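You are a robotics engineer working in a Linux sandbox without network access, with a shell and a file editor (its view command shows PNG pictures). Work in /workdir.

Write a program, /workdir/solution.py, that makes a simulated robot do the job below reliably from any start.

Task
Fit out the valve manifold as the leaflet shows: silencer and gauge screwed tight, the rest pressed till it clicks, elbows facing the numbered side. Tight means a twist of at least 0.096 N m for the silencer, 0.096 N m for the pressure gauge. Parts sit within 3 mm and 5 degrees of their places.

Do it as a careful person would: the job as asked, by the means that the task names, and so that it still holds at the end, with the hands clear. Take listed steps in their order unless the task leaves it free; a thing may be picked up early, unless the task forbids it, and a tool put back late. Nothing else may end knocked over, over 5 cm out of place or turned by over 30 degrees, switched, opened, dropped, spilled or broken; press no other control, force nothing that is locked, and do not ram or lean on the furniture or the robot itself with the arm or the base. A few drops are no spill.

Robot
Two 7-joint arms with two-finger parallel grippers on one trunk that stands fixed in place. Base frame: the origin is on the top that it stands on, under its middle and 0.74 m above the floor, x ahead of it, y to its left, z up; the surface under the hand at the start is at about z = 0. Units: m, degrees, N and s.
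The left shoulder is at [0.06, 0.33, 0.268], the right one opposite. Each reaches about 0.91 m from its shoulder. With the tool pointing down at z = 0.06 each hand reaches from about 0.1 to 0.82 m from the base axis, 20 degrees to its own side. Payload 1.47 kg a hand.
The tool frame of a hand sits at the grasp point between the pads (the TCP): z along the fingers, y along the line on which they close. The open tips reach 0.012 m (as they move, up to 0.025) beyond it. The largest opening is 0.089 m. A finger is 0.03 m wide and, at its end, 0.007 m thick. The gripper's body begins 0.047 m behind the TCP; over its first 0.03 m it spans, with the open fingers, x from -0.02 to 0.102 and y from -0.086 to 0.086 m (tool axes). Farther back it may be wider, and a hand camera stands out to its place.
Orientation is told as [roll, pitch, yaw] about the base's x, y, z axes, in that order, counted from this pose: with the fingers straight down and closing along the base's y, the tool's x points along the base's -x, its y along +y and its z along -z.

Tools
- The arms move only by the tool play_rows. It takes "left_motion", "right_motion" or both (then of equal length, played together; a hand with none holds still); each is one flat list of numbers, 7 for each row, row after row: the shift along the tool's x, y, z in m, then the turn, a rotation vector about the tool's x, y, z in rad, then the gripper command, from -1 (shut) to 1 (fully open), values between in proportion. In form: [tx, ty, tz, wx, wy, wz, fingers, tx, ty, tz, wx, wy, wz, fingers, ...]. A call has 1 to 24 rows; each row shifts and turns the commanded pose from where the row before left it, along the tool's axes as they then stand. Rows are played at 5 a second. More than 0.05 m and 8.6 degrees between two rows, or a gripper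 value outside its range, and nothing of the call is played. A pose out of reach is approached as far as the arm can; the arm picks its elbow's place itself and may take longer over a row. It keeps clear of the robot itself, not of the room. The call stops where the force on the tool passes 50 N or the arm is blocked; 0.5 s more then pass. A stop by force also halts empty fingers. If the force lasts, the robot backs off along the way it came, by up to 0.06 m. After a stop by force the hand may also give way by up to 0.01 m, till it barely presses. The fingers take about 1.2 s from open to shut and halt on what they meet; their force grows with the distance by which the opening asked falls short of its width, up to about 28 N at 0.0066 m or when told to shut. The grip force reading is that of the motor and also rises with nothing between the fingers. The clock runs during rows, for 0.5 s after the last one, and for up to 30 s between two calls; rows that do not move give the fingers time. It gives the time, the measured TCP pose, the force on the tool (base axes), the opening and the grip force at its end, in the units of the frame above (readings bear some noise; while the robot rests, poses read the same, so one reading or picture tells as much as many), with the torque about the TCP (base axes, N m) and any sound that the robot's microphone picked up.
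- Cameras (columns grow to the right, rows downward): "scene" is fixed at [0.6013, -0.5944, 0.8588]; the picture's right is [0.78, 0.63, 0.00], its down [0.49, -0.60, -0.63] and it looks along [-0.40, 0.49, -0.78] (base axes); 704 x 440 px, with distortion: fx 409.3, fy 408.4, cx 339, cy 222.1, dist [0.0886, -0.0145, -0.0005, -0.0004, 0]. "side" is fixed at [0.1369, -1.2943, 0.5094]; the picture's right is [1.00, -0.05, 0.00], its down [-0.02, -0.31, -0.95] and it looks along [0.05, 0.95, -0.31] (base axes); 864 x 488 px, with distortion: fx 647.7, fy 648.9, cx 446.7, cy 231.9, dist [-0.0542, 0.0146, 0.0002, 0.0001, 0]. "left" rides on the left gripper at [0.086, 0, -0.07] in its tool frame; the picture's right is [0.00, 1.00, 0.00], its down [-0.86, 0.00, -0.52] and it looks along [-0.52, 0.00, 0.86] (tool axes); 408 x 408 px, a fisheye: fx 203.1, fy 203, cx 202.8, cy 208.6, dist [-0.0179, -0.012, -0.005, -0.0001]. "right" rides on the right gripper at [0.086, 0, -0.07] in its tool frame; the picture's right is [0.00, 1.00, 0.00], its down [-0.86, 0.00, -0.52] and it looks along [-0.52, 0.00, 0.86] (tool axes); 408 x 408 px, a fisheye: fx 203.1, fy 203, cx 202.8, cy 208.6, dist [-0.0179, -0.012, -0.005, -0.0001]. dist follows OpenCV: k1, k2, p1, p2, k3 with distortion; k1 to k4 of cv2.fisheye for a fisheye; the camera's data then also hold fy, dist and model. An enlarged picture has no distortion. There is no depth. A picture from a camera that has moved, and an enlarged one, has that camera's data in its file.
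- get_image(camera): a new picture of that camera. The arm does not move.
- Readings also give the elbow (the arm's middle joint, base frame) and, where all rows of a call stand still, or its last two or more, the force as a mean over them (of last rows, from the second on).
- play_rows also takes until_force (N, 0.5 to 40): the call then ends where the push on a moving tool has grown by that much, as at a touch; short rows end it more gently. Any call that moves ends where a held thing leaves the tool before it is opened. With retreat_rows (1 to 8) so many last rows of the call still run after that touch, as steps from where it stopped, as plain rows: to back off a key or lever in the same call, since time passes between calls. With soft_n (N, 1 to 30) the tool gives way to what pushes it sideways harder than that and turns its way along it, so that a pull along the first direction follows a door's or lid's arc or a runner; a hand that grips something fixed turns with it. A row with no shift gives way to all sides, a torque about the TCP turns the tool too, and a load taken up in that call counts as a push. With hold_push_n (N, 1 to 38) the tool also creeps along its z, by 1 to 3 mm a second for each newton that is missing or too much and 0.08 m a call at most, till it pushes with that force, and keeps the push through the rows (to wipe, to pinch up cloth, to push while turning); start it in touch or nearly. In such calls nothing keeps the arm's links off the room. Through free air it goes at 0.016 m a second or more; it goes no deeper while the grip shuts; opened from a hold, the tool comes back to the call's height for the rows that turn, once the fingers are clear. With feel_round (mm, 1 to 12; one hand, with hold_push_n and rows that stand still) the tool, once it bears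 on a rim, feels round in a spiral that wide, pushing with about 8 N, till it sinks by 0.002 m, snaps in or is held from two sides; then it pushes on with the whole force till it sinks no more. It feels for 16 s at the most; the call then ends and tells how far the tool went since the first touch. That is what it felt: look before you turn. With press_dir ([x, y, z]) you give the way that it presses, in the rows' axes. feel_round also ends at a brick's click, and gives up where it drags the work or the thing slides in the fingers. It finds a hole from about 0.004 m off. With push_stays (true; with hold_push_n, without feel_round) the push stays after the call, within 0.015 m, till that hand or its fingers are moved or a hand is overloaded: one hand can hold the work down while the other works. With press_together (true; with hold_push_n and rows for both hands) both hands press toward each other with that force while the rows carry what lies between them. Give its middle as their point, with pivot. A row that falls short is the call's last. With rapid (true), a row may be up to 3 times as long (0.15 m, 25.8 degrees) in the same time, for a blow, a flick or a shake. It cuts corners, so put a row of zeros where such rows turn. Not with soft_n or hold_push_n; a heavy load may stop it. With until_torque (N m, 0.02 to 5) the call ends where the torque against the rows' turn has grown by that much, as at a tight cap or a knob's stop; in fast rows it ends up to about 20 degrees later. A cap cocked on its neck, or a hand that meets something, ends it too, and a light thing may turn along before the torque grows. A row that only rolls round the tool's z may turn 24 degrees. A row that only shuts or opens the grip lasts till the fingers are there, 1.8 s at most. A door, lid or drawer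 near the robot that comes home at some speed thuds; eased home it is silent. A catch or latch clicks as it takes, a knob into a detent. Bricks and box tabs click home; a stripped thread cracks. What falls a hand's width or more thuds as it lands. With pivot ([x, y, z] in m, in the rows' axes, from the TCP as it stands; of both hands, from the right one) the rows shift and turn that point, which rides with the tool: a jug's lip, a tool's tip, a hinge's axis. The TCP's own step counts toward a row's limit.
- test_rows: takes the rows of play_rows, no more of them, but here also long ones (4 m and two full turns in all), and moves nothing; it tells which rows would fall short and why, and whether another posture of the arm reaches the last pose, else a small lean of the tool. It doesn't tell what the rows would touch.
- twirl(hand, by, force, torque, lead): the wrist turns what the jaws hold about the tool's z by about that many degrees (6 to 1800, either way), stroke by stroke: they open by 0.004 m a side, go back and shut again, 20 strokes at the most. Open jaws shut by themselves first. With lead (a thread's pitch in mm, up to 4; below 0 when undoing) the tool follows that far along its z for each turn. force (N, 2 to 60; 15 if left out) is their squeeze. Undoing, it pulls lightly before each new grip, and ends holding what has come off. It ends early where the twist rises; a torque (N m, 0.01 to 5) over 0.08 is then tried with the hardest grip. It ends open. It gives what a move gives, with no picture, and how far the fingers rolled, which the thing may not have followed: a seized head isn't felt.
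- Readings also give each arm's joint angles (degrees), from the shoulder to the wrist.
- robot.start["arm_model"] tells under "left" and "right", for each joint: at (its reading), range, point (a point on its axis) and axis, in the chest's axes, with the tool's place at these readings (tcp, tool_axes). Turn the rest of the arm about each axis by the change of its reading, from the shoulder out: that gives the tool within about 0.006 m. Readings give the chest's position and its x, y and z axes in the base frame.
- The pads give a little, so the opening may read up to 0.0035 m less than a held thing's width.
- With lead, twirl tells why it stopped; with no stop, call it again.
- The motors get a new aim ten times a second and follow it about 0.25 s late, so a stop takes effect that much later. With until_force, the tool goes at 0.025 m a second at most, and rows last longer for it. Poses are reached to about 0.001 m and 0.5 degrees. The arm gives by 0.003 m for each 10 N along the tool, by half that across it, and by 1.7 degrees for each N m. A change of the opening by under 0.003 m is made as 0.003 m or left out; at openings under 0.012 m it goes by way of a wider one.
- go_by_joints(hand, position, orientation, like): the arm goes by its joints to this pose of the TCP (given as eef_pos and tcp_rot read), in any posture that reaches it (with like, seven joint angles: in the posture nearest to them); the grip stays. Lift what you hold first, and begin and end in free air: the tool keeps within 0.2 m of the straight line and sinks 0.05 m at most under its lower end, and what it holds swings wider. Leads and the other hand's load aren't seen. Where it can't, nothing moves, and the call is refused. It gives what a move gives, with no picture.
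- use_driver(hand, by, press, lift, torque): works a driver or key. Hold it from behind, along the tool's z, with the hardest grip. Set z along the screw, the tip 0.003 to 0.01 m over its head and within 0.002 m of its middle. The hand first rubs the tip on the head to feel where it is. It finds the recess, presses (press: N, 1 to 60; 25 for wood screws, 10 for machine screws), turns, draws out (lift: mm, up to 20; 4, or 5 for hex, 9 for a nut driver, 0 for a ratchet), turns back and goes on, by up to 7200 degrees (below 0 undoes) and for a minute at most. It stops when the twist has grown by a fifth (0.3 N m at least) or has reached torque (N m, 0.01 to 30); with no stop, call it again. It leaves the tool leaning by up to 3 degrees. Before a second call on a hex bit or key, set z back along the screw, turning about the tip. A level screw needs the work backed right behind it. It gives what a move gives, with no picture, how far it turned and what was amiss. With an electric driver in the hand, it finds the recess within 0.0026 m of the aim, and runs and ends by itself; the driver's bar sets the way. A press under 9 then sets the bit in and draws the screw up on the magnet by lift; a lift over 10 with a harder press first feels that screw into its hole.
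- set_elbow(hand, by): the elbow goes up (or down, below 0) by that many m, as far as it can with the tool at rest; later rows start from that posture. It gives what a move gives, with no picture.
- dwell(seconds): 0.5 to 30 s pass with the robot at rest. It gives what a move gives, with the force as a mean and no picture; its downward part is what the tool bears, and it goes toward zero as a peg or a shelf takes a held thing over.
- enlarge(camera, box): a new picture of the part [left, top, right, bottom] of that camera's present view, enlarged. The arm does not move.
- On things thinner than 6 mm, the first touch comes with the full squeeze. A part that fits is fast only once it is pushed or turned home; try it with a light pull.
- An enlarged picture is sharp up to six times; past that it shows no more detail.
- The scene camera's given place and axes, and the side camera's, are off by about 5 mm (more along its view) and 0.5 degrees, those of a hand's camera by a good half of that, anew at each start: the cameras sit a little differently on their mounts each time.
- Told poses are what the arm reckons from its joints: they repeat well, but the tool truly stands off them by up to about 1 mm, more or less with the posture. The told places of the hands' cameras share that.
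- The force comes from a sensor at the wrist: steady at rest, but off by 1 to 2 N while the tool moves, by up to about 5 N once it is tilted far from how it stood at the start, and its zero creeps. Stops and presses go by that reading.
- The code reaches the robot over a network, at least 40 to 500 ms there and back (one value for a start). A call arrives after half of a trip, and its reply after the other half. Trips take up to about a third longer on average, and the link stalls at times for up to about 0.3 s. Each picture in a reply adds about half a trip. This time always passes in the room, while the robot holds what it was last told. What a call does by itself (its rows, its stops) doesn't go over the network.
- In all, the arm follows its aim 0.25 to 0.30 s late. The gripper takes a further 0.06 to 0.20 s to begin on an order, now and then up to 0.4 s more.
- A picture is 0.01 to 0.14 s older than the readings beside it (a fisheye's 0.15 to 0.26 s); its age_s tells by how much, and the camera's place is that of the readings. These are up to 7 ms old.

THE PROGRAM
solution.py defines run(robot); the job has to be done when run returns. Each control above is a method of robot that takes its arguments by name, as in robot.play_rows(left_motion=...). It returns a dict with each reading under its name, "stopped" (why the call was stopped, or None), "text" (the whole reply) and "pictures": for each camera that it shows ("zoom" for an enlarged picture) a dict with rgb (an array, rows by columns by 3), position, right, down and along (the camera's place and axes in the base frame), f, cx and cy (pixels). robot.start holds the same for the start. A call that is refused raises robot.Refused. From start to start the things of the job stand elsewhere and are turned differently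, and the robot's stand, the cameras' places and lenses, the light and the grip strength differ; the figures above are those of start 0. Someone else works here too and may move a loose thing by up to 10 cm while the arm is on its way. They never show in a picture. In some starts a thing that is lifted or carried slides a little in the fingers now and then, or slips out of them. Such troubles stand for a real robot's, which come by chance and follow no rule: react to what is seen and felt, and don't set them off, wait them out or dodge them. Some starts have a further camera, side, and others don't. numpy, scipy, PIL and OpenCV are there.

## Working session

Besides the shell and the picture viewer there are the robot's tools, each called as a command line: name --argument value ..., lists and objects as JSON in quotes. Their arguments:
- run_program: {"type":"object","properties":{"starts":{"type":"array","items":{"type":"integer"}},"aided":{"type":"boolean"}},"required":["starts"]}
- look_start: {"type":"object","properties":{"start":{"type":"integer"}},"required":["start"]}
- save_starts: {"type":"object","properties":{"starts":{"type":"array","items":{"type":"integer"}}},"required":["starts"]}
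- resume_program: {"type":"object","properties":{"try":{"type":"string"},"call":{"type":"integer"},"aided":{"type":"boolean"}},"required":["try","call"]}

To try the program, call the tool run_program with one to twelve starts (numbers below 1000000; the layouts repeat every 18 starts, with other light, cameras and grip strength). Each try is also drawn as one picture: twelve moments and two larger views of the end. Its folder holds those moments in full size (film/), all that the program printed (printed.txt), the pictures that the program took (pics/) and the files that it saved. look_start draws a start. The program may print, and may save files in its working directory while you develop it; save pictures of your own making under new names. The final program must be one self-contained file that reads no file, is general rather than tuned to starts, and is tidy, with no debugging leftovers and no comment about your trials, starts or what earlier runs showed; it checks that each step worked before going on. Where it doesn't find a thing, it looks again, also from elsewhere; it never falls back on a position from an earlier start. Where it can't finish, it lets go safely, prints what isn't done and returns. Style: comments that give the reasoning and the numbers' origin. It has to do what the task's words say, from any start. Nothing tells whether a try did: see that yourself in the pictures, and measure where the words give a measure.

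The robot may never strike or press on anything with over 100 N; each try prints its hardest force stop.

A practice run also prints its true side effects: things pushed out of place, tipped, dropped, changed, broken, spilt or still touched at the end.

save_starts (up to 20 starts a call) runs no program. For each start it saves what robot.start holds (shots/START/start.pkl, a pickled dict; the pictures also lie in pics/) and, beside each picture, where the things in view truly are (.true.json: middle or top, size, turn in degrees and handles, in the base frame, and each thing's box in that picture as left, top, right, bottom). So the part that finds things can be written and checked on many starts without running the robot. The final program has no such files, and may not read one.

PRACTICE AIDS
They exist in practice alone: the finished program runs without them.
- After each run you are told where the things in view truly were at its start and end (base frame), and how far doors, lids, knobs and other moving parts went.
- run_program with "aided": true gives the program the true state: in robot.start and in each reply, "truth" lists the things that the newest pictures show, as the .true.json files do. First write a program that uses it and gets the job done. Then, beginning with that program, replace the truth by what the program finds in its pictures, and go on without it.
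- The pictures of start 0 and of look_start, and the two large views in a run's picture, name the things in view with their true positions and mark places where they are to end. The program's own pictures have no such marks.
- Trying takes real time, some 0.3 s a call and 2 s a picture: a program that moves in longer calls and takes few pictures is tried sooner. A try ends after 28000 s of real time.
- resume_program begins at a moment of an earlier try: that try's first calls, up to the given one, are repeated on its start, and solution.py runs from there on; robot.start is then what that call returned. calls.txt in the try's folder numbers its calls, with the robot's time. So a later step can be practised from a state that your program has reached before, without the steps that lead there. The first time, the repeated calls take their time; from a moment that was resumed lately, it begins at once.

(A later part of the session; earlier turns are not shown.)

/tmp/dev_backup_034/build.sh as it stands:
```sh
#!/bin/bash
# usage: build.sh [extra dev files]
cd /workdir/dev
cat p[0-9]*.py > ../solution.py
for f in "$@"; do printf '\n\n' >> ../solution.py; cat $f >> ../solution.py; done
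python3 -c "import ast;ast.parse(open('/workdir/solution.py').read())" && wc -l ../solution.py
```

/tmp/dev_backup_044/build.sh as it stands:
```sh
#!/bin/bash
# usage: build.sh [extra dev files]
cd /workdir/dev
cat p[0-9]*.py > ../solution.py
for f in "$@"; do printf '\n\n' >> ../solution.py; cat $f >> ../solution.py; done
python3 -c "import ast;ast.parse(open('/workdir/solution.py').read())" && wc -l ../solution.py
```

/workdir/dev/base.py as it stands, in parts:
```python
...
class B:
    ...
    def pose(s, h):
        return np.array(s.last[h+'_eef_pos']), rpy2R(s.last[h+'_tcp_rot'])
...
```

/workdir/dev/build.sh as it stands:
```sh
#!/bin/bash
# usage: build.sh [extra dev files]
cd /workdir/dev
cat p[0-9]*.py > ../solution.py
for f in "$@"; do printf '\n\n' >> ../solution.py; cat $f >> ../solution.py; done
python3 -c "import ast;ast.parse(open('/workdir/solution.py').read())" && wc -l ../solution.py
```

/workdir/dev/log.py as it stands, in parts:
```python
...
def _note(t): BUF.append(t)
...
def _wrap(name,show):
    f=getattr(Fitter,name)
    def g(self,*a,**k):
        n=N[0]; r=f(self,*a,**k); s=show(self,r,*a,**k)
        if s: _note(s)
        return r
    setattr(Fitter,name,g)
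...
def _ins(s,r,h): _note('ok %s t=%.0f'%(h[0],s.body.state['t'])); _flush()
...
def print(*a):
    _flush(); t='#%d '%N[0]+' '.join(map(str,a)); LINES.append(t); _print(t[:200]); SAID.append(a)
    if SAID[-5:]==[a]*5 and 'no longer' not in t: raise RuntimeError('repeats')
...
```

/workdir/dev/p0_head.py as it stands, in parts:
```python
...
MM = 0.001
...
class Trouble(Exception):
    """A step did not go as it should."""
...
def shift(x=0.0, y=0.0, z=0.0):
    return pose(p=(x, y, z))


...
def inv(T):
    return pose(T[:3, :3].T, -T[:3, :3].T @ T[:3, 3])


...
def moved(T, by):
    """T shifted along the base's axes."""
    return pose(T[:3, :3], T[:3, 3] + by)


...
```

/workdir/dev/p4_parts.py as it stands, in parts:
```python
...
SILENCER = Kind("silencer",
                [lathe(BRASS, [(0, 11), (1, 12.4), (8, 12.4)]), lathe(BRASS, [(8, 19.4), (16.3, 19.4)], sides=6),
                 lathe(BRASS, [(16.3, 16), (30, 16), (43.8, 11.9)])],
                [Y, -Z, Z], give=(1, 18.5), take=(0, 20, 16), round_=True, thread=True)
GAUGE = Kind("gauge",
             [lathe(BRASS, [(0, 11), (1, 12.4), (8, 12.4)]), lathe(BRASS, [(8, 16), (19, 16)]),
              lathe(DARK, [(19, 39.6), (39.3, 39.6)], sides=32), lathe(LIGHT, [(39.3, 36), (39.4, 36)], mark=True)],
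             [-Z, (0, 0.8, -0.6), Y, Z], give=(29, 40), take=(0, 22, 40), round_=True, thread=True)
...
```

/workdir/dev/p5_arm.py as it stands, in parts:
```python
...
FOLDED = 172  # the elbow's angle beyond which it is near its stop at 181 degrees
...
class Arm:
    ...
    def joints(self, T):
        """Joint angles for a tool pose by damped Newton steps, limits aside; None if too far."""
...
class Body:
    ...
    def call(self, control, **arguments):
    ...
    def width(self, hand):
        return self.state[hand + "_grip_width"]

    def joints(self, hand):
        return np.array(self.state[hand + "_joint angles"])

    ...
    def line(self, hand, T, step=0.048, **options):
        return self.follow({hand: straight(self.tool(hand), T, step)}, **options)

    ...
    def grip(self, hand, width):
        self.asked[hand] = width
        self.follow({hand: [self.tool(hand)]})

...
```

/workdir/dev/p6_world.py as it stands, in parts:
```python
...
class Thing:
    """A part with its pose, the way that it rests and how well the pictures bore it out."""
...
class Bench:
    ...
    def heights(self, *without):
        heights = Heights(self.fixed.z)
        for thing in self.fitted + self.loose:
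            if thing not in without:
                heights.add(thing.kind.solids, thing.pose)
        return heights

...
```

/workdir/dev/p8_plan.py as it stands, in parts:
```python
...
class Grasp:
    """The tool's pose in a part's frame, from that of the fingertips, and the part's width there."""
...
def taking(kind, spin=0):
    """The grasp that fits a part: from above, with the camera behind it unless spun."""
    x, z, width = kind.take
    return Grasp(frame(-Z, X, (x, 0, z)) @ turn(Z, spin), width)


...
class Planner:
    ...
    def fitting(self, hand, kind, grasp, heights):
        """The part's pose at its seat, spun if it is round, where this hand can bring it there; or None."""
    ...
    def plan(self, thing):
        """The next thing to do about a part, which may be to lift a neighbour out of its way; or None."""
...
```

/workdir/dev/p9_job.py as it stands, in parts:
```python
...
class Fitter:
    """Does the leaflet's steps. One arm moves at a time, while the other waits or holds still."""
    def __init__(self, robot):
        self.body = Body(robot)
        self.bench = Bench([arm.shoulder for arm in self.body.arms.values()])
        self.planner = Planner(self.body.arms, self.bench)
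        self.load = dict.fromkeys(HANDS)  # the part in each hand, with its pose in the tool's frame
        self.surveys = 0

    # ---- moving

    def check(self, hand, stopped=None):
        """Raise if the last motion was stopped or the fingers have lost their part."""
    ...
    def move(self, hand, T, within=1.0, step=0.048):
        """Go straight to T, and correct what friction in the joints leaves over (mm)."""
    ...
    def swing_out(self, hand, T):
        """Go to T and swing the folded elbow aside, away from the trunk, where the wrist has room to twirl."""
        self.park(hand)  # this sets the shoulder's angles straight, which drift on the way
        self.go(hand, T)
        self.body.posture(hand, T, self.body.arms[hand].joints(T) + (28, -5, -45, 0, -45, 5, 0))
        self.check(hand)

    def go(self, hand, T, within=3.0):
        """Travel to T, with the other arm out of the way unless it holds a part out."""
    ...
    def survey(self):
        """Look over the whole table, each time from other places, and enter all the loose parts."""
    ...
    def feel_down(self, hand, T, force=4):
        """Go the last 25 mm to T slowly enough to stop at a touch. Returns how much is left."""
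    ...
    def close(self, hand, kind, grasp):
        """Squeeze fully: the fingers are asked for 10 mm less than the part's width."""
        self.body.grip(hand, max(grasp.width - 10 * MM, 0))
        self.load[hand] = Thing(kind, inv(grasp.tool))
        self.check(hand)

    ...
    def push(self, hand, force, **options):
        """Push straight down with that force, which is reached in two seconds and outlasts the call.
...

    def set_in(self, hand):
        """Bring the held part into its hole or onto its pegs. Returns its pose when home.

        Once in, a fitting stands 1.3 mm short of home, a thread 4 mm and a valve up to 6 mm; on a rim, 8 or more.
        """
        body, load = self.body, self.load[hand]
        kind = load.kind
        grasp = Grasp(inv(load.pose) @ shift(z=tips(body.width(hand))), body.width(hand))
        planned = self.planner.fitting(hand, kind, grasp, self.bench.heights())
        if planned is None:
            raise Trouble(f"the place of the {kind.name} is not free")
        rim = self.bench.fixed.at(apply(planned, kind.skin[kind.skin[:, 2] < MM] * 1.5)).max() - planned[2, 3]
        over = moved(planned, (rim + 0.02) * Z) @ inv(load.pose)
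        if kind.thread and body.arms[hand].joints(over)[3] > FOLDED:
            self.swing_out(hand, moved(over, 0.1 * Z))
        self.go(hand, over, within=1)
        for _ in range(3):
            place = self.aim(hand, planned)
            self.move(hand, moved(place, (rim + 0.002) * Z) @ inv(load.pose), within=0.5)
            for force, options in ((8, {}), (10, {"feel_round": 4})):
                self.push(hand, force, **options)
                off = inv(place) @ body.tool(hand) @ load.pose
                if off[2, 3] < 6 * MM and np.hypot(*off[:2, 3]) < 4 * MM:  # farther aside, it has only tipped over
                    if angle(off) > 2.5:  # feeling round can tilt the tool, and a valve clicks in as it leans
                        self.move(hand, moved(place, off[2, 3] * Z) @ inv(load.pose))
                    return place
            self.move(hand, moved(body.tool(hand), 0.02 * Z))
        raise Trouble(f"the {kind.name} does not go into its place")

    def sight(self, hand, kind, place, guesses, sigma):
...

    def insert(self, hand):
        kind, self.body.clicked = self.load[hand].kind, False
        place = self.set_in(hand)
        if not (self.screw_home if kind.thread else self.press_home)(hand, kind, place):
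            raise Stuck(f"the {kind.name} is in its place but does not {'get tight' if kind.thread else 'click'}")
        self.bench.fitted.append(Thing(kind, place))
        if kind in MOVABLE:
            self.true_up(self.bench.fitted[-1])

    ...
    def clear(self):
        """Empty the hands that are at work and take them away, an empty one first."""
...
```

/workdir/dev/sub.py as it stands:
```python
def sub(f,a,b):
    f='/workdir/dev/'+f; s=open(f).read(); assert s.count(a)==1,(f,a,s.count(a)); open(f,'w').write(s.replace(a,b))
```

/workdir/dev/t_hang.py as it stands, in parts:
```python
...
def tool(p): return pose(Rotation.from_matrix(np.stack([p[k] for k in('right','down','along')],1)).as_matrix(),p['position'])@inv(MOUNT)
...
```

```bash
cd /workdir/dev; cat p6_world.py; python3 - <<'E'
import pickle,glob,re
for f in sorted(glob.glob('/workdir/runs/04[48]*/log.pkl')):
    D=pickle.load(open(f,'rb'))
    out=[]
    for n,c,a,t in D['all']:
        if 'feel_round' in a:
            d=dict(l.split(': ',1) for l in t.split('\n') if ': ' in l)
            fz=max(eval(v)[2] for k,v in d.items() if 'contact_force' in k)
            st=[l for l in t.split('\n') if l.startswith('stopped')]
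            out.append((n,fz,st[0].split('): ')[1][:22] if st else None))
    print(f.split('/')[3],out)
E
```

```text
# ---------------------------------------------------------------- the bench

class Thing:
    """A part with its pose, the way that it rests and how well the pictures bore it out."""

    def __init__(self, kind, T, down=-Z, score=1.0):
        self.kind, self.pose, self.down, self.score = kind, T, down, score

    @property
    def middle(self):
        return apply(self.pose, self.kind.middle)

    @property
    def points(self):
        return apply(self.pose, self.kind.skin)

    def overlaps(self, other):
        """Whether a third of one of the two lies within 4 mm of the other."""
        if np.linalg.norm(self.middle - other.middle) > 0.08:
            return False
        near = cdist(self.points[::5, :2], other.points[::5, :2]) < 4 * MM
        return max(near.any(0).mean(), near.any(1).mean()) > 1 / 3


class Heights:
    """The height of whatever stands on the table, for each square millimetre."""

    CORNER, SHAPE = np.array([-200, -1000]), (1100, 2000)
    BRACKET = box(DARK, (-120, 80), (-28, 28), (90, 122))  # on the robot's foot, with free air under it

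    def __init__(self, z=None):
        self.z = np.zeros(self.SHAPE, np.float32) if z is None else z.copy()

    def cells(self, points):
        ij = np.rint(np.asarray(points)[..., :2] / MM).astype(int) - self.CORNER
        return tuple(np.moveaxis(np.clip(ij, 0, np.array(self.SHAPE) - 1), -1, 0))

    def at(self, points):
        return self.z[self.cells(points)]

    def add(self, solids, T):
        for solid in solids:
            i, j = self.cells(apply(T, solid.points))
            grid = np.mgrid[i.min():i.max() + 1, j.min():j.max() + 1].reshape(2, -1)
            ground = np.c_[(grid.T + self.CORNER) * MM, np.zeros(grid.shape[1])]
            sky = apply(inv(T), ground.mean(0) + 100 * Z)  # so far up that its rays are all but plumb
            enter, leave = solid.crossing(sky, apply(inv(T), ground) - sky)
            self.z[tuple(grid)] = np.maximum(self.z[tuple(grid)], np.where(enter < leave, 100 * (1 - enter), 0))
        return self

    def fits(self, T, points):
        """Whether points of a frame at T all stay above what stands there."""
        points = apply(T, points)
        return bool(np.all(points[:, 2] >= self.at(points))) and self.BRACKET.distance(points).min() > 5 * MM


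class Bench:
    """What stands where."""

    def __init__(self, shoulders):
        self.manifold, self.loose, self.fitted = None, [], []
        # The robot itself: a foot and a leaning pole in the middle, and the arms' columns.
        self.robot = [lathe(STEEL, [(0, 104), (122, 104)]), box(DARK, (-120, 15), (-20, 20), (0, 500))] \
            + [lathe(STEEL, profile, (x / MM, y / MM, 0)) for x, y, _ in shoulders
               for profile in ([(0, 128), (14, 128)], [(0, 100), (400, 100)])]
        self.fixed = Heights().add(self.robot, np.eye(4))
        self.top = None  # the cells of the table where a part can lie

    def place(self, millimetres):
        return self.manifold @ shift(*np.array(millimetres) * MM)

    def seat(self, kind):
        """The place that the next part of this kind is to have."""
        return next(self.place(place) for other, place, _ in STEPS[len(self.fitted):] if other is kind)

    def missing(self):
        """The kinds of the parts that are still to be fitted."""
        return list(dict.fromkeys(kind for kind, _, _ in STEPS[len(self.fitted):]))

    def standing(self):
        """The manifold and all on it, as (solids, pose)."""
        return [(FLANGES + HOLDER + MANIFOLD + PEGS, self.manifold)] \
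            + [(thing.kind.solids, thing.pose) for thing in self.fitted]

    def heights(self, *without):
        heights = Heights(self.fixed.z)
        for thing in self.fitted + self.loose:
            if thing not in without:
                heights.add(thing.kind.solids, thing.pose)
        return heights

    def enter(self, thing):
        """Add a loose part. Two that overlap are the same seen twice, and the better sight counts."""
        same = [other for other in self.loose if thing.overlaps(other)]
        if thing.score > max([0.1] + [other.score for other in same]):
            self.loose = [other for other in self.loose if other not in same] + [thing]


class Chart:
    """A picture's colour classes redrawn on the table's plane, a pixel to the millimetre."""

    def __init__(self, view):
        self.view, self.lens = view, view.camera[:3, 3]
        # Beyond 55 degrees from the plumb line things hide one another and grow too coarse.
        around = np.mgrid[-1:1:150j, -1:1:150j].reshape(2, -1).T
        around = around[np.hypot(*around.T) < 1] * 1.43 * self.lens[2] + self.lens[:2]
        around = around[view.inside(view.pixels(np.c_[around, np.zeros(len(around))]))] / MM
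        self.corner = np.floor(around.min(0)).astype(int)
        size = np.ceil(np.ptp(around, axis=0) / 4).astype(int)
        ground = self.ground(4 * np.moveaxis(np.mgrid[:size[0], :size[1]], 0, -1) + 1.5)  # middles of 4 mm squares
        uv = cv2.resize(view.pixels(ground).astype(np.float32), None, fx=4, fy=4)
        classes = view.classes(view.smooth)
        self.classes = np.concatenate([view.sample(uv, classes[..., k:k + 4].copy()) for k in (0, 4)], -1)
        origin = view.eye.mount[:3, 3]
        rays = apply(inv(view.tool), ground.reshape(-1, 3)) - origin
        hidden = np.zeros(len(rays), bool)
        for solid in hand_solids(WIDEST):  # the hand looks with its fingers open
            enter, leave = solid.crossing(origin, rays)
            hidden |= (enter < leave) & (enter > 0.05 * MM / self.lens[2]) & (solid.distance(origin[None]) > 0.01)
        clear = ~grown(hidden.reshape(size), 1.5) & (np.linalg.norm(ground - self.lens, axis=-1) < 1.74 * self.lens[2])
        self.seen = view.inside(uv) & clear.repeat(4, 0).repeat(4, 1)

    def ground(self, ij, z=0.0):
        """The points at height z that these pixels show."""
        points = np.concatenate([(ij + self.corner) * MM, np.zeros(np.shape(ij)[:-1] + (1,))], -1)
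        return points + (self.lens - points) * z / self.lens[2]

    def pixels(self, points):
        rays = points - self.lens
        return (self.lens[:2] - rays[..., :2] * self.lens[2] / np.minimum(rays[..., 2:], -0.02)) / MM - self.corner

    def shows(self, thing):
        ij = np.rint(self.pixels(thing.points)).astype(int)
        return bool(np.all((ij >= 0) & (ij < self.seen.shape))) and self.seen[tuple(ij.T)].mean() > 0.9

    def paint(self, image, solids, T, corner=(0, 0)):
        """Draw the solids' classes, the far ones first and the marks that face the camera last."""
        lens = apply(inv(T), self.lens)
        for solid in sorted(solids, key=lambda s: (s.mark, 0 if s.mark else -np.linalg.norm(s.middle - lens))):
            if not solid.mark or lens[2] > solid.middle[2]:
                ji = (self.pixels(apply(T, solid.points)) - corner)[:, ::-1]
                cv2.fillConvexPoly(image, cv2.convexHull(np.rint(ji * 8).astype(np.int32)), solid.colour, shift=3)
        return image


def reframe(image, corner, new_corner, new_shape):
    """An image of the table, cut or padded to another window."""
    return cv2.warpAffine(image.astype(np.float32), np.c_[np.eye(2), (corner - new_corner)[::-1]], new_shape[::-1])


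def halved(image):
    high, wide = image.shape[0] // 2, image.shape[1] // 2
    return cv2.resize(image[:2 * high, :2 * wide].astype(np.float32), (wide, high), interpolation=cv2.INTER_AREA)


def grown(mask, by):
    """A mask widened by so many pixels."""
    return cv2.distanceTransform((~mask).astype(np.uint8), cv2.DIST_L2, 5) <= by


def opened(mask, across):
    """What is left of a mask where a disc that wide (px) fits into it."""
    return grown(~grown(~mask, across / 2), across / 2 + 1)


044_start1020 [(66, 0.7, 'it sank and bears agai')]
044_start1021 [(262, 11.8, None)]
044_start1022 [(257, 1.5, 'it sank and bears agai'), (411, 0.3, 'it sank and bears agai'), (466, 0.9, 'it sank and bears agai')]
044_start1024 [(155, 4.5, None), (224, 1.4, 'it sank and bears agai'), (341, 0.4, 'it sank and bears agai'), (375, 0.8, 'it sank and bears agai'), (487, 0.4, 'it sank and bears agai')]
044_start1025 [(280, 2.1, 'it sank and bears agai'), (319, 1.9, 'it sank and bears agai'), (383, 1.7, 'it sank and bears agai'), (536, 1.9, 'it sank and bears agai'), (594, 1.4, 'it sank and bears agai')]
044_start1027 [(332, 1.3, 'it sank and bears agai'), (514, 0.4, 'it sank and bears agai')]
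044_start1029 [(66, 12.0, None), (110, 12.4, None)]
044_start1032 [(224, 0.4, 'it sank and bears agai'), (437, 4.1, None), (444, 7.6, None), (452, 5.7, None), (907, 0.4, 'it sank and bears agai')]
044_start1035 [(76, 10.7, None), (111, 13.2, None), (486, 1.7, 'it sank and bears agai'), (528, 0.9, 'it sank and bears agai'), (601, 1.3, 'it sank and bears agai')]
044_start1036 [(150, 0.8, 'it sank and bears agai'), (388, 4.9, None)]
044_start1037 [(156, 5.3, None), (264, 1.7, 'it sank and bears agai'), (539, 1.0, 'it sank and bears agai'), (584, 1.5, 'it sank and bears agai')]
048_start2016 [(250, 2.1, 'it sank and bears agai'), (333, 1.7, 'it sank and bears agai'), (471, 2.3, 'it sank and bears agai'), (551, 1.1, 'it sank and bears agai')]
048_start2017 [(294, 0.9, 'it sank and bears agai'), (420, 0.2, 'it sank and bears agai'), (459, 0.9, 'it sank and bears agai'), (597, 0.2, 'it sank and bears agai')]
048_start2018 [(411, 0.9, 'it sank and bears agai')]
048_start2020 [(108, 1.3, 'it sank and bears agai'), (223, 1.4, 'it sank and bears agai'), (521, 0.4, 'it sank and bears agai')]
048_start2021 [(76, 0.5, 'it sank and bears agai'), (128, 0.8, 'it sank and bears agai'), (329, 3.0, 'it sank and bears agai'), (368, 1.2, 'it sank and bears agai')]
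048_start2022 [(100, 0.0, 'it sank and bears agai'), (509, 0.5, 'it sank and bears agai'), (646, -0.5, 'it sank and bears agai')]
048_start2023 [(274, 1.1, 'it sank and bears agai'), (378, 0.2, 'it sank and bears agai'), (533, 0.5, 'it sank and bears agai'), (595, 1.4, 'it sank and bears agai')]
048_start2024 [(99, 8.5, None), (216, 0.8, 'it sank and bears agai'), (597, 0.9, 'it sank and bears agai'), (676, 1.2, 'it sank and bears agai')]
048_start2027 [(112, 7.8, None), (147, 0.9, 'it sank and bears agai'), (262, 0.3, 'it sank and bears agai')]
048_start2028 [(66, 1.0, 'it sank and bears agai'), (120, 10.0, None), (166, 0.7, 'it sank and bears agai'), (287, 1.9, 'it sank and bears agai'), (388, 2.1, 'it sank and bears agai'), (472, 1.0, 'it sank and bears agai')]
048_start2031 [(93, 1.0, 'it sank and bears agai'), (165, 0.6, 'it sank and bears agai'), (283, 1.7, 'it sank and bears agai'), (382, 1.3, 'it sank and bears agai'), (488, 1.0, 'it sank and bears agai'), (756, 0.8, 'it sank and bears agai')]
```

```bash
cd /workdir/dev; cp -r /workdir/dev /tmp/dev_backup_048; cat > /tmp/ed.py <<'E'
import sys; sys.path.insert(0,'/workdir/dev')
from sub import sub
f='p9_job.py'
sub(f,'''        self.surveys = 0

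''','''        self.surveys = 0
        self.screwing = None  # the hand that has brought a threaded part to its hole, until that is tight

''')
sub(f,'''    def set_in(self, hand):
''','''    def hover(self, hand, kind, T):
        """Go to a pose over a part's place; for a threaded one, in a posture with room to twirl."""
        if kind.thread and self.body.arms[hand].joints(T)[3] > FOLDED:
            self.swing_out(hand, moved(T, 0.1 * Z))
        self.go(hand, T, within=1)

    def set_in(self, hand):
''')
sub(f,'''        over = moved(planned, (rim + 0.02) * Z) @ inv(load.pose)
        if kind.thread and body.arms[hand].joints(over)[3] > FOLDED:
            self.swing_out(hand, moved(over, 0.1 * Z))
        self.go(hand, over, within=1)
''','''        self.screwing = hand if kind.thread else None
        self.hover(hand, kind, moved(planned, (rim + 0.02) * Z) @ inv(load.pose))
''')
sub(f,'''            self.move(hand, moved(body.tool(hand), 0.02 * Z))
        raise Trouble(f"the {kind.name} does not go into its place")
''','''            # What holds against a pull is in after all. Up to 13 N of the change are the push going off.
            holds = body.line(hand, moved(body.tool(hand), 0.02 * Z), step=0.003, until_force=20)
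            self.check(hand)
            if holds:
                return place
        raise Trouble(f"the {kind.name} does not go into its place")
''')
sub(f,'''    def insert(self, hand):
        kind, self.body.clicked = self.load[hand].kind, False
        place = self.set_in(hand)
        if not''','''    def take_again(self, kind):
        """Feel for a threaded part that an upset may have left in its hole, where it is hard to see.

        Returns the hand that then holds it, and its pose when home.
        """
        body, grasp, hand, self.screwing = self.body, taking(kind), self.screwing, None
        place = self.planner.fitting(hand, kind, grasp, self.bench.heights(*self.bench.loose))
        if place is not None:
            T = moved(place, 4 * MM * Z) @ grasp.tool
            body.asked[hand] = grasp.width + 12 * MM
            self.hover(hand, kind, moved(T, 0.03 * Z))
            if self.feel_down(hand, T) < 2 * MM:
                body.grip(hand, grasp.width - 10 * MM)
                if abs(body.width(hand) - grasp.width) < 3 * MM:
                    self.close(hand, kind, grasp)
                    return hand, place
        raise Trouble(f"the {kind.name} is not in its hole")

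    def fasten(self, hand, place):
        kind, self.screwing = self.load[hand].kind, self.screwing
        if not''')
E
cat sub.py; grep -n "def frame" -A8 p0_head.py
```

```text
def sub(f,a,b):
    f='/workdir/dev/'+f; s=open(f).read(); assert s.count(a)==1,(f,a,s.count(a)); open(f,'w').write(s.replace(a,b))
69:def frame(z, x, p=(0, 0, 0)):
70-    """Pose with that z axis and with its x axis as near to x as can be."""
71-    z = unit(z)
72-    x = unit(x - z * np.dot(x, z))
73-    return pose(np.stack([x, np.cross(z, x), z], 1), p)
74-
75-
76-def moved(T, by):
77-    """T shifted along the base's axes."""
```

```bash
cd /workdir/dev; python3 - <<'E'
s=open('/tmp/ed.py').read()
s=s.replace('''        kind, self.screwing = self.load[hand].kind, self.screwing
''','''        kind = self.load[hand].kind
''')
s+='''
sub(f,"""        self.bench.fitted.append(Thing(kind, place))
""","""        self.bench.fitted.append(Thing(kind, place))
        self.screwing = None
""")
sub(f,"""        kind = load.kind
        grasp = Grasp(inv(load.pose) @ shift(z=tips""","""        kind, body.clicked = load.kind, False
        grasp = Grasp(inv(load.pose) @ shift(z=tips""")
sub(f,"return self.insert(plan.fitter)","return self.fasten(plan.fitter, self.set_in(plan.fitter))")
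sub(f,"""                    self.clear()
                    self.survey()
""","""                    self.clear()
                    if self.screwing:
                        self.fasten(*self.take_again(kind))
                        continue
                    self.survey()
""")
sub('log.py',"""def _ins(s,r,h):""","""def _ins(s,r,h,p):""")
sub('log.py',"""_wrap('insert',_ins)""","""_wrap('fasten',_ins)""")
'''
exec(s)
E
cat > x_hole.py <<'E'
FIRST[:]=[11,10]
_si=Fitter.set_in; CNT=[0]
def _s(self,hand):
    CNT[0]+=1; b=self.body; kind=self.load[hand].kind
    if kind is GAUGE and CNT[0]==1:
        # misjudged depth once, then leave it standing
        _a=Fitter.aim
        def a2(s,h,p):
            r=_a(s,h,p); s.load[h].pose=s.load[h].pose@shift(z=0.0035); Fitter.aim=_a; return r
        Fitter.aim=a2
    place=_si(self,hand)
    _note('IN at #%d'%N[0])
    if CNT[0]<=2:
        self.push(hand,3,soft_n=3); self.load[hand]=None; b.grip(hand,b.width(hand)+0.01)
        if kind is SILENCER: b.call("twirl",hand=hand,by=500,force=25,torque=0.15,lead=1.3)
        raise Trouble('injected')
    return place
Fitter.set_in=_s
E
./build.sh log.py x_hole.py
```

```text
1900 ../solution.py
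```

run_program --starts '[15,4]' --aided true

```text
start 15: the program ran to its end; ended at 798 s after 251 calls; force stops 1, the hardest at 50 N; side effects: none; picture: runs/049_start15/film.png
truly, at the start (base frame, m): solenoid valve middle [0.359, 0.246, 0.01], turned 33.0 degrees; solenoid valve middle [0.395, -0.14, 0.01], turned -18.0 degrees; solenoid valve middle [0.283, 0.128, 0.01], turned -68.0 degrees; blanking plate middle [0.24, 0.015, 0.009], turned 89.0 degrees; solenoid valve middle [0.495, 0.052, 0.01], turned -67.0 degrees; elbow fitting middle [0.306, -0.727, 0.007], turned 67.0 degrees; elbow fitting middle [0.339, -0.295, 0.007], turned 159.0 degrees; elbow fitting middle [0.054, -0.507, 0.007], turned -175.0 degrees; elbow fitting middle [0.19, -0.42, 0.014], turned 166.0 degrees; port stopper middle [0.146, -0.593, 0.007], turned -109.0 degrees; pressure gauge middle [0.367, -0.471, 0.016], turned 178.0 degrees; silencer middle [0.374, -0.408, 0.008], turned -165.0 degrees; leaflet middle [0.607, -0.313, 0.133], turned -98.0 degrees
truly, at the end (base frame, m): solenoid valve middle [0.359, 0.246, 0.01], turned 33.0 degrees; solenoid valve middle [0.395, -0.14, 0.01], turned -18.0 degrees; solenoid valve middle [0.283, 0.128, 0.01], turned -68.0 degrees; solenoid valve middle [0.495, 0.052, 0.01], turned -67.0 degrees; elbow fitting middle [0.306, -0.727, 0.007], turned 67.0 degrees; elbow fitting middle [0.339, -0.295, 0.007], turned 159.0 degrees; elbow fitting middle [0.054, -0.507, 0.007], turned -175.0 degrees; elbow fitting middle [0.19, -0.42, 0.014], turned 166.0 degrees; port stopper middle [0.146, -0.593, 0.007], turned -109.0 degrees; pressure gauge middle [0.25, -0.072, 0.044], turned -96.0 degrees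; silencer middle [0.25, -0.368, 0.046], turned -180.0 degrees; undrilled tube middle [0.34, 0.8, 0.03], turned -90.0 degrees; undrilled tube middle [0.4, 0.8, 0.03], turned -90.0 degrees; supply carton middle [0.675, -0.73, 0.05], turned -94.0 degrees; supply carton middle [0.675, 0.64, 0.05], turned -94.0 degrees
#79 gauge in the left-hand hole: injected
#185 silencer in the right-hand hole: injected
#249 blue valve at station 1: enough
#251 Not done: blue valve at station 1, red valve at station 2, blue valve at station 3, green valve at station 5, blanking plate at station 4, elbow in port 1, elbow in port 2, elbow in port 3, elbow
#251 cpu 107

start 4: the program ran to its end; ended at 619 s after 176 calls; force stops 0; side effects: none; picture: runs/049_start4/film.png
truly, at the start (base frame, m): solenoid valve middle [0.41, 0.164, 0.01], turned 150.0 degrees; solenoid valve middle [0.427, -0.029, 0.01], turned -25.0 degrees; solenoid valve middle [0.148, 0.19, 0.01], turned -126.0 degrees; blanking plate middle [0.324, 0.103, 0.009], turned -124.0 degrees; solenoid valve middle [0.195, -0.119, 0.01], turned -113.0 degrees; elbow fitting middle [0.43, -0.617, 0.007], turned -163.0 degrees; elbow fitting middle [0.44, -0.389, 0.007], turned -138.0 degrees; elbow fitting middle [0.153, -0.527, 0.007], turned -96.0 degrees; elbow fitting middle [0.188, -0.377, 0.007], turned -48.0 degrees; port stopper middle [0.429, -0.188, 0.007], turned 17.0 degrees; pressure gauge middle [0.397, -0.313, 0.02], turned 119.0 degrees; silencer middle [0.19, -0.567, 0.008], turned -103.0 degrees; leaflet middle [0.616, -0.241, 0.133], turned -101.0 degrees
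truly, at the end (base frame, m): solenoid valve middle [0.41, 0.164, 0.01], turned 150.0 degrees; solenoid valve middle [0.427, -0.029, 0.01], turned -25.0 degrees; solenoid valve middle [0.148, 0.19, 0.01], turned -126.0 degrees; blanking plate middle [0.324, 0.103, 0.009], turned -124.0 degrees; solenoid valve middle [0.195, -0.119, 0.01], turned -113.0 degrees; elbow fitting middle [0.43, -0.617, 0.007], turned -163.0 degrees; elbow fitting middle [0.44, -0.389, 0.007], turned -138.0 degrees; elbow fitting middle [0.153, -0.527, 0.007], turned -96.0 degrees; elbow fitting middle [0.188, -0.377, 0.007], turned -48.0 degrees; port stopper middle [0.429, -0.188, 0.007], turned 17.0 degrees; pressure gauge middle [0.3, -0.022, 0.044], turned 126.0 degrees; silencer middle [0.3, -0.318, 0.046], turned -175.0 degrees; undrilled tube middle [0.39, 0.85, 0.03], turned -90.0 degrees; undrilled tube middle [0.45, 0.85, 0.03], turned -90.0 degrees
#46 gauge in the left-hand hole: injected
#128 silencer in the right-hand hole: injected
#174 blue valve at station 1: enough
#176 Not done: blue valve at station 1, red valve at station 2, blue valve at station 3, green valve at station 5, blanking plate at station 4, elbow in port 1, elbow in port 2, elbow in port 3, elbow
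#176 cpu 100
```

```bash
cd /workdir/dev; cat ../runs/049_start15/trace.txt ../runs/049_start4/trace.txt | cut -c1-900
```

```text
#27 SURVEY blu0.6 red0.8 gre0.8 blu0.8 bla0.5 gau0.6 sil0.9 elb0.5 sto0.6 elb0.4 elb0.6 elb0.5 #30 look r gau 367.2,-470.9,16.1 0.56 w39.1/39.6 ASIDE #44 look r gau 400.0,-495.9,19.7 0.37 w39.1/40.0 pass 0.87 0.6,-0.8,-0.3 0d held 0.59 -1.4,-0.1,-1.2 2d #66 seat 2.1,-1.8 8:8.2 10F:6.5 held 0.62 -0.5,0.0,-1.8 2d #73 seat 2.3,-1.7 8:4.9 IN at #77 3:4.9
#79 gauge in the left-hand hole: injected
3:5.0 [#100 the twist at the wrist rose to the torque asked for 1059.0] ok l t=307
#132 SURVEY blu0.6 red0.9 blu0.8 gre0.8 bla0.5 elb0.2 sil0.8 elb0.5 sto0.6 elb0.3 elb0.6 elb0.5 #134 look r sil 374.2,-406.6,9.6 0.69 w44.1/43.8 ASIDE #150 look l sil 381.1,-20.9,9.7 0.65 w19.6/18.5 pass 0.93 1.2,-1.1,-1.0 2d held 0.85 1.3,-0.2,-0.4 0d #180 seat 1.2,-2.1 8:4.6 IN at #182 3:4.6 [#185 the force on the tool passed its limit at 50 N (the readings are from  303.0]
#185 silencer in the right-hand hole: injected
3:3.9 [#207 ] [#208 120.0] [#209 ] [#210 120.0] [#211 ] [#212 120.0] [#213 ] [#214 120.0] [#215 ] [#216 120.0] [#217 ] [#218 120.0] [#219 ] [#220 120.0] [#221 ] [#222 the twist at the wrist rose to the torque asked for 2.0] ok r t=726
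#249 SURVEY blu0.7 red0.8 gre0.8 blu0.6 bla0.5 elb0.6 sto0.6 elb0.5 elb0.3 elb0.5
#249 blue valve at station 1: enough
#251 Not done: blue valve at station 1, red valve at station 2, blue valve at station 3, green valve at station 5, blanking plate at station 4, elbow in port 1, elbow in port 2, elbow in port 3, elbow in port 5, stopper in port 4
#251 cpu 107
#26 SURVEY red0.7 blu0.8 blu0.7 gre0.8 sto0.8 bla0.6 gau0.6 gau0.2 elb0.6 sil0.8 elb0.6 elb0.4 elb0.5 #28 look r gau 396.0,-313.2,19.8 0.42 w39.5/40.0 held 0.76 0.9,-0.1,-0.0 0d #37 seat -1.2,0.9 8:8.1 10F:7.1 held 0.76 -0.3,-0.0,-2.6 0d #42 seat -1.2,0.6 8:4.6 IN at #44 3:4.7
#46 gauge in the left-hand hole: injected
3:4.7 [#64 1000.0] [#65 the twist at the wrist rose to the torque asked for 84.0] ok r t=268
#91 SURVEY red0.8 blu0.7 blu0.5 gre0.8 bla0.5 sto0.8 elb0.2 elb0.5 elb0.6 sil0.8 elb0.6 elb0.6 #93 look r sil 189.4,-567.7,9.7 0.63 w19.6/18.5 pass 0.77 -0.0,0.5,-1.2 3d held 0.82 0.5,0.1,-0.3 1d #121 seat -0.7,0.9 8:4.3 IN at #125 3:4.3 [#128 500.0]
#128 silencer in the right-hand hole: injected
3:3.7 [#147 the twist at the wrist rose to the torque asked for 549.0] ok l t=537
#174 SURVEY red0.8 blu0.8 blu0.7 gre0.9 bla0.5 sto0.8 elb0.5 elb0.5 elb0.6 elb0.6
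#174 blue valve at station 1: enough
#176 Not done: blue valve at station 1, red valve at station 2, blue valve at station 3, green valve at station 5, blanking plate at station 4, elbow in port 1, elbow in port 2, elbow in port 3, elbow in port 5, stopper in port 4
#176 cpu 100
```

```bash
cd /workdir/dev; ./build.sh; python3 lint.py; cat p0_head.py p1_shape.py p2_view.py p3_eye.py; grep -n -i -E "start [0-9]|trial|debug|earlier run|pickle|open\(|truth" ../solution.py
```

```text
1790 ../solution.py
'ts are fitted.")\n\n\ndef run(robot):\n    Fitter(robot).work()\n'
"""Fit out the valve manifold as its leaflet shows."""
import functools
import itertools
import math

import cv2
import numpy as np
from scipy.spatial import ConvexHull
from scipy.spatial.distance import cdist
from scipy.spatial.transform import Rotation

MM = 0.001
X, Y, Z = np.eye(3)
HANDS = ("left", "right")
SIDE = {"left": 1, "right": -1}
OTHER = {"left": "right", "right": "left"}


class Trouble(Exception):
    """A step did not go as it should."""


class Stuck(Trouble):
    """A step cannot be done, and trying it again would not help."""


# ---------------------------------------------------------------- poses

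def unit(v):
    return np.asarray(v, float) / np.linalg.norm(v)


def pose(R=None, p=(0, 0, 0)):
    T = np.eye(4)
    T[:3, :3] = np.eye(3) if R is None else R
    T[:3, 3] = p
    return T


def shift(x=0.0, y=0.0, z=0.0):
    return pose(p=(x, y, z))


def turn(axis, degrees):
    return pose(cv2.Rodrigues(unit(axis) * math.radians(degrees))[0])


def twist(v):
    """Pose from a shift (m) and a rotation vector (rad)."""
    return pose(cv2.Rodrigues(np.array(v[3:6], float))[0], v[:3])


def inv(T):
    return pose(T[:3, :3].T, -T[:3, :3].T @ T[:3, 3])


def apply(T, points):
    return np.asarray(points) @ T[:3, :3].T + T[:3, 3]


def rotvec(T):
    return Rotation.from_matrix(T[:3, :3]).as_rotvec()


def angle(T):
    return math.degrees(np.linalg.norm(rotvec(T)))


def frame(z, x, p=(0, 0, 0)):
    """Pose with that z axis and with its x axis as near to x as can be."""
    z = unit(z)
    x = unit(x - z * np.dot(x, z))
    return pose(np.stack([x, np.cross(z, x), z], 1), p)


def moved(T, by):
    """T shifted along the base's axes."""
    return pose(T[:3, :3], T[:3, 3] + by)


DOWN = np.diag([-1.0, 1.0, -1.0])  # the tool's axes at roll = pitch = yaw = 0


def tool_pose(position, rpy):
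    return pose(Rotation.from_euler("xyz", rpy, degrees=True).as_matrix() @ DOWN, position)


# ---------------------------------------------------------------- shapes

class Solid:
    """A convex piece of one colour. A mark is a flat patch printed on another piece."""

    def __init__(self, colour, points, mark=False):
        self.colour, self.mark = colour, mark
        self.points = np.array(points, float) * MM
        self.middle = self.points.mean(0)
        self.planes = np.unique(ConvexHull(self.points).equations.round(7), axis=0)

    def crossing(self, origin, rays):
        """Where each ray origin + t * ray enters and leaves the piece (a miss: enter > leave)."""
        height = self.planes[:, :3] @ origin + self.planes[:, 3]
        slope = rays @ self.planes[:, :3].T
        t = -height / np.where(np.abs(slope) < 1e-12, 1e-12, slope)
        return np.where(slope <= -1e-12, t, -np.inf).max(1), np.where(slope > -1e-12, t, np.inf).min(1)

    def distance(self, points):
        """Distance to the farthest face: never more than the true one, negative inside."""
        return (points @ self.planes[:, :3].T + self.planes[:, 3]).max(1)


def box(colour, xs, ys, zs, mark=False):
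    return Solid(colour, [(x, y, z) for x in xs for y in ys for z in zs], mark)


def lathe(colour, profile, at=(0, 0, 0), axis=Z, sides=20, mark=False):
    """A round piece from (height, diameter) pairs along an axis."""
    a = np.arange(sides) * 2 * np.pi / sides
    points = [(d / 2 * math.cos(t), d / 2 * math.sin(t), h) for h, d in profile for t in a]
    return Solid(colour, apply(frame(axis, Y if abs(axis[1]) < 0.5 else X, at), points), mark)


# ---------------------------------------------------------------- pictures

MAT, DARK, LIGHT, RED, GREEN, BLUE, BRASS, STEEL = range(8)


def ramp(v, low, high):
    return np.clip((v - low) / (high - low), 0, 1)


def hue(rgb):
    logs = np.log(rgb + 6)
    return logs[..., [0, 2]] - logs[..., 1:2]


def mat_among(colours, guess):
    """The mat's colour among these, from a guess at it; the guess itself where little of it shows."""
    for _ in range(3):
        near = (np.linalg.norm(hue(colours) - hue(guess), axis=1) < 0.1) \
            & (np.abs(np.log((colours[:, 1] + 6) / guess[1])) < 0.5)
        if near.mean() > 0.08:
            guess = np.median(colours[near], 0)
    return guess


class View:
    """A hand camera's picture, with the tool's pose at that moment."""

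    def __init__(self, picture, tool, eye):
        self.data, self.tool, self.eye = picture, tool, eye
        self.rgb = picture["rgb"].astype(np.float32)
        self.smooth = cv2.GaussianBlur(self.rgb, (0, 0), 0.7)

    def mat(self):
        """The mat's colour in this picture, which serves as its white balance."""
        return mat_among(self.smooth[::4, ::4].reshape(-1, 3), self.eye.mat)

    @property
    def camera(self):
        return self.tool @ self.eye.mount

    def pixels(self, points, T=None):
        """Pixels of points; T takes them into the camera's frame (default: from the base's)."""
        return pixels(self.data, apply(inv(self.camera) if T is None else T, points))

    def inside(self, uv, margin=3):
        h, w = self.rgb.shape[:2]
        ok = (uv[..., 0] > margin) & (uv[..., 0] < w - 1 - margin) \
            & (uv[..., 1] > margin) & (uv[..., 1] < h - 1 - margin)
        if self.data.get("model") == "fisheye":  # the picture is a disc as wide as the frame
            ok &= np.hypot(uv[..., 0] - self.data["cx"], uv[..., 1] - self.data["cy"]) < w / 2 - margin
        return ok

    def sample(self, uv, image=None):
        uv = uv.astype(np.float32)
        return cv2.remap(self.smooth if image is None else image, uv[..., 0], uv[..., 1],
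                         cv2.INTER_LINEAR, borderMode=cv2.BORDER_REPLICATE)

    def classes(self, rgb):
        """Each pixel's membership of MAT ... STEEL.

        With u = log(red / green) and v = log(blue / green), taken against the mat, grey lies at
        (0.24, 0.12), red at (1.4, 0), blue at (-0.15, 0.7), green at (-0.85, -0.45) and brass at
        (0.5, -0.35), in light and shade alike. The ramps stand about half way between these.
        Steel is any grey. It may mirror the mat, and so may black, which glare makes as bright as that.
        """
        logs = np.log(rgb / self.mat + 0.08)
        u, v = logs[..., 0] - logs[..., 1], logs[..., 2] - logs[..., 1]
        red = ramp(u + 0.5 * v, 0.55, 0.85)
        blue = ramp(v - 0.5 * u, 0.2, 0.4)
        green = ramp(-u - v, 0.2, 0.4) * ramp(-np.maximum(u, v), 0.04, 0.12)
        brass = ramp(0.5 * u - v, 0.12, 0.3) * ramp(u, 0.1, 0.25) * (1 - red)
        plain = np.clip(1 - red - blue - green - brass, 0, 1)
        level = logs.mean(-1)
        grey = np.maximum(ramp(u + 0.5 * v, 0.07, 0.18), np.maximum(ramp(-level, 1.0, 1.3), ramp(level, 0.55, 0.75)))
        dark = np.maximum(grey * (1 - ramp(level, 0.0, 0.4)), 0.7 * ramp(-level, 0.4, 0.9))
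        return np.stack([plain * (1 - grey), plain * dark, plain * grey * ramp(level, -0.35, 0.05),
                         red, green, blue, brass, plain * (0.55 + 0.45 * grey)], -1).astype(np.float32)


def pixels(lens, points):
    """Pixels of points given in the camera's frame: OpenCV's fisheye model, or a pinhole."""
    x, y, z = np.moveaxis(points, -1, 0)
    if lens.get("model") == "fisheye":
        r = np.hypot(x, y) + 1e-12
        t = np.arctan2(r, z)
        bent = np.minimum(t, 1.3)  # the polynomial holds only within the lens's field
        scale = t * np.polyval(list(lens["dist"][::-1]) + [1], bent * bent) / r
    else:
        scale = 1 / np.maximum(z, 1e-4)
    return np.stack([lens["f"] * x * scale + lens["cx"],
                     lens.get("fy", lens["f"]) * y * scale + lens["cy"]], -1)


def rims(view, solids, T, screens=(), spacing=4):
    """Points on the visible outlines of the solids (T: their frame into the camera's).

    Returns the points, the outward normals in the picture and the colours inside.
    Screens are (solids, pose in the camera's frame) of other things that may hide them.
    """
    origin = inv(T)[:3, 3]
    out = []
    for solid in solids:
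        seen = apply(T, solid.points)
        if seen[:, 2].min() < 0.02:
            continue
        corners = solid.points[cv2.convexHull((seen[:, :2] / seen[:, 2:]).astype(np.float32) * 1000,
                                              returnPoints=False).ravel()]
        corners = np.vstack([corners, corners[:1]])
        along = np.r_[0, np.cumsum(np.linalg.norm(np.diff(view.pixels(corners, T), axis=0), axis=1))]
        s = np.arange(spacing / 2, along[-1], max(spacing, along[-1] / 250))
        points, ahead, behind = (np.stack([np.interp((s + d) % along[-1], along, c) for c in corners.T], 1)
                                 for d in (0, 2.5, -2.5))
        uv = view.pixels(points, T)
        chord = view.pixels(ahead, T) - view.pixels(behind, T)
        length = np.linalg.norm(chord, axis=1)
        keep = (length > 4.6) & view.inside(uv, 6)  # a short chord means a corner
        normals = np.stack([chord[:, 1], -chord[:, 0]], 1) / np.maximum(length, 1e-9)[:, None]
        # A point is of no use where another piece hides it or goes on in the same colour.
        beyond = points + 0.04 * (points - solid.middle)
        for other in solids:
            if other is not solid and not other.mark:
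                enter, leave = other.crossing(origin, beyond - origin)
                same = other.colour == solid.colour and not solid.mark
                keep &= ~((enter < leave) & (same | (enter < 0.99)))
        for others, S in screens:
            there = inv(S)
            rays = apply(there @ T, beyond) - there[:3, 3]
            for other in others:
                enter, leave = other.crossing(there[:3, 3], rays)
                keep &= ~((enter < leave) & (leave > 0) & ((enter < 0.99) | (other.colour == solid.colour)))
        out.append((points[keep], normals[keep], np.full(keep.sum(), solid.colour)))
    if not out:
        return np.zeros((0, 3)), np.zeros((0, 2)), np.zeros(0, int)
    return [np.concatenate(part) for part in zip(*out)]


def edges(view, uv, normals, colours, reach):
    """Along each normal, the offset (px) of the best edge within reach, and its strength."""
    span = int(math.ceil(reach)) + 4
    steps = np.arange(-span, span + 1)
    profile = view.sample(uv[:, None] + steps[None, :, None] * normals[:, None])
    inner, outer = profile[:, :-4], profile[:, 4:]
    # A change of hue counts for more than one of brightness, which a shadow also makes.
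    ratio = np.log(outer + 12) - np.log(inner + 12)
    bright = ratio.mean(2, keepdims=True)
    contrast = np.sqrt(bright[..., 0] ** 2 + 9 * ((ratio - bright) ** 2).sum(2))
    likeness = np.take_along_axis(view.classes(profile), colours[:, None, None], 2)[..., 0]
    contrast *= 0.15 + np.maximum(likeness[:, :-4] - likeness[:, 4:], 0)
    offsets = steps[2:-2]
    best = (contrast * np.exp(-0.5 * (offsets / (0.8 * reach)) ** 2))[:, 2:-2].argmax(1) + 2
    # The edge lies at the centroid of the steepest change between the colours on its two sides.
    rows = np.arange(len(uv))
    way = outer[rows, best] - inner[rows, best]
    slope = np.einsum("ijk,ik->ij", profile[:, 2:] - profile[:, :-2], way)
    around = best[:, None] + 1 + np.arange(-3, 4)
    slope = np.take_along_axis(slope, around, 1)
    weight = np.maximum(slope - 0.4 * slope.max(1, keepdims=True), 0) + 1e-9
    return (weight * steps[1:-1][around]).sum(1) / weight.sum(1), contrast[rows, best]


def fit(sights, sigma, reaches):
    """Least-squares fit of outlines to the pictures' edges.

    sights: (view, solids, place, screens), where place(x) is the solids' pose in that camera's
    frame for the unknowns x. These start at 0 and have the prior spread sigma.
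    Returns x and the share of the outlines that ends on an edge.
    """
    sigma = np.array(sigma, float)
    x, share = np.zeros(len(sigma)), 0.0
    for reach in reaches:
        gaps, slopes, trust = [], [], []
        for view, solids, place, screens in sights:
            points, normals, colours = rims(view, solids, place(x), screens)
            if len(points) < 5:
                continue
            uv = view.pixels(points, place(x))
            offset, strength = edges(view, uv, normals, colours, reach)
            slopes.append(np.stack([((view.pixels(points, place(x + d)) - uv) * normals).sum(1) * 1000
                                    for d in np.diag(sigma / 1000)], 1))
            gaps.append(offset)
            trust.append(np.clip(strength / 0.15 - 0.3, 0, 1))
        if not gaps:
            return x, 0.0
        gaps, J, trust = np.concatenate(gaps), np.concatenate(slopes), np.concatenate(trust)
        step = np.zeros(len(x))
        for scale in (reach / 2, reach / 3, reach / 4, reach / 4):
            # Cauchy weights; neighbouring points err alike, so each counts as good to 2 px.
            w = trust / (1 + ((gaps - J @ step) / scale) ** 2) / 4
            step = np.linalg.solve(J.T @ (w[:, None] * J) + np.eye(len(x)), J.T @ (w * gaps) - x / sigma)
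        x = x + step * sigma
        share = float(np.mean(trust * (np.abs(gaps - J @ step) < 1.5)))
    return x, share


class Eye:
    """What is known of one hand's camera: its place on the tool and how it shows the mat."""

    def __init__(self, picture, tool):
        axes = np.stack([picture[k] for k in ("right", "down", "along")], 1)
        self.mount = inv(tool) @ pose(Rotation.from_matrix(axes).as_matrix(), picture["position"])
        self.lens = {k: v for k, v in picture.items() if k != "rgb"}
        self.size, self.calibrated = picture["rgb"].shape[0], False
        self.learn_mat([picture["rgb"]])

    def learn_mat(self, pictures):
        """The mat is the greenest large area that the pictures show."""
        colours = np.vstack([cv2.blur(rgb.astype(np.float32), (5, 5))[:len(rgb) * 3 // 5:2, ::2].reshape(-1, 3)
                             for rgb in pictures])
        colours = colours[colours.sum(1) > 60]
        order = np.argsort(hue(colours).sum(1))
        self.mat = mat_among(colours, np.median(colours[order[len(order) // 20:len(order) // 5]], 0))

    def calibrate(self, view, width):
        """The camera sits some 3 mm off its given place along each axis: the fingers show where.

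        A true fit finds over half of their outlines and a false one under a third.
        """
        outline, tries = hand_outline(width), []
        for guess in sorted(itertools.product((0, -5, 5, -10, 10), repeat=3), key=np.linalg.norm):
            first = moved(self.mount, np.array(guess) * MM)
            x, share = fit([(view, outline, lambda x: inv(twist(x) @ first), [])],
                           [0.006] * 3 + [0.005] * 3, (14, 10, 6, 3, 2, 2))
            tries.append((share, twist(x) @ first))
            if share > 0.52 and len(tries) >= 7:
                break
        share, mount = max(tries, key=lambda t: t[0])
        if share < 1 / 3:
            raise Trouble("a hand's camera does not show its own fingers")
        self.mount, self.calibrated = mount, True
```

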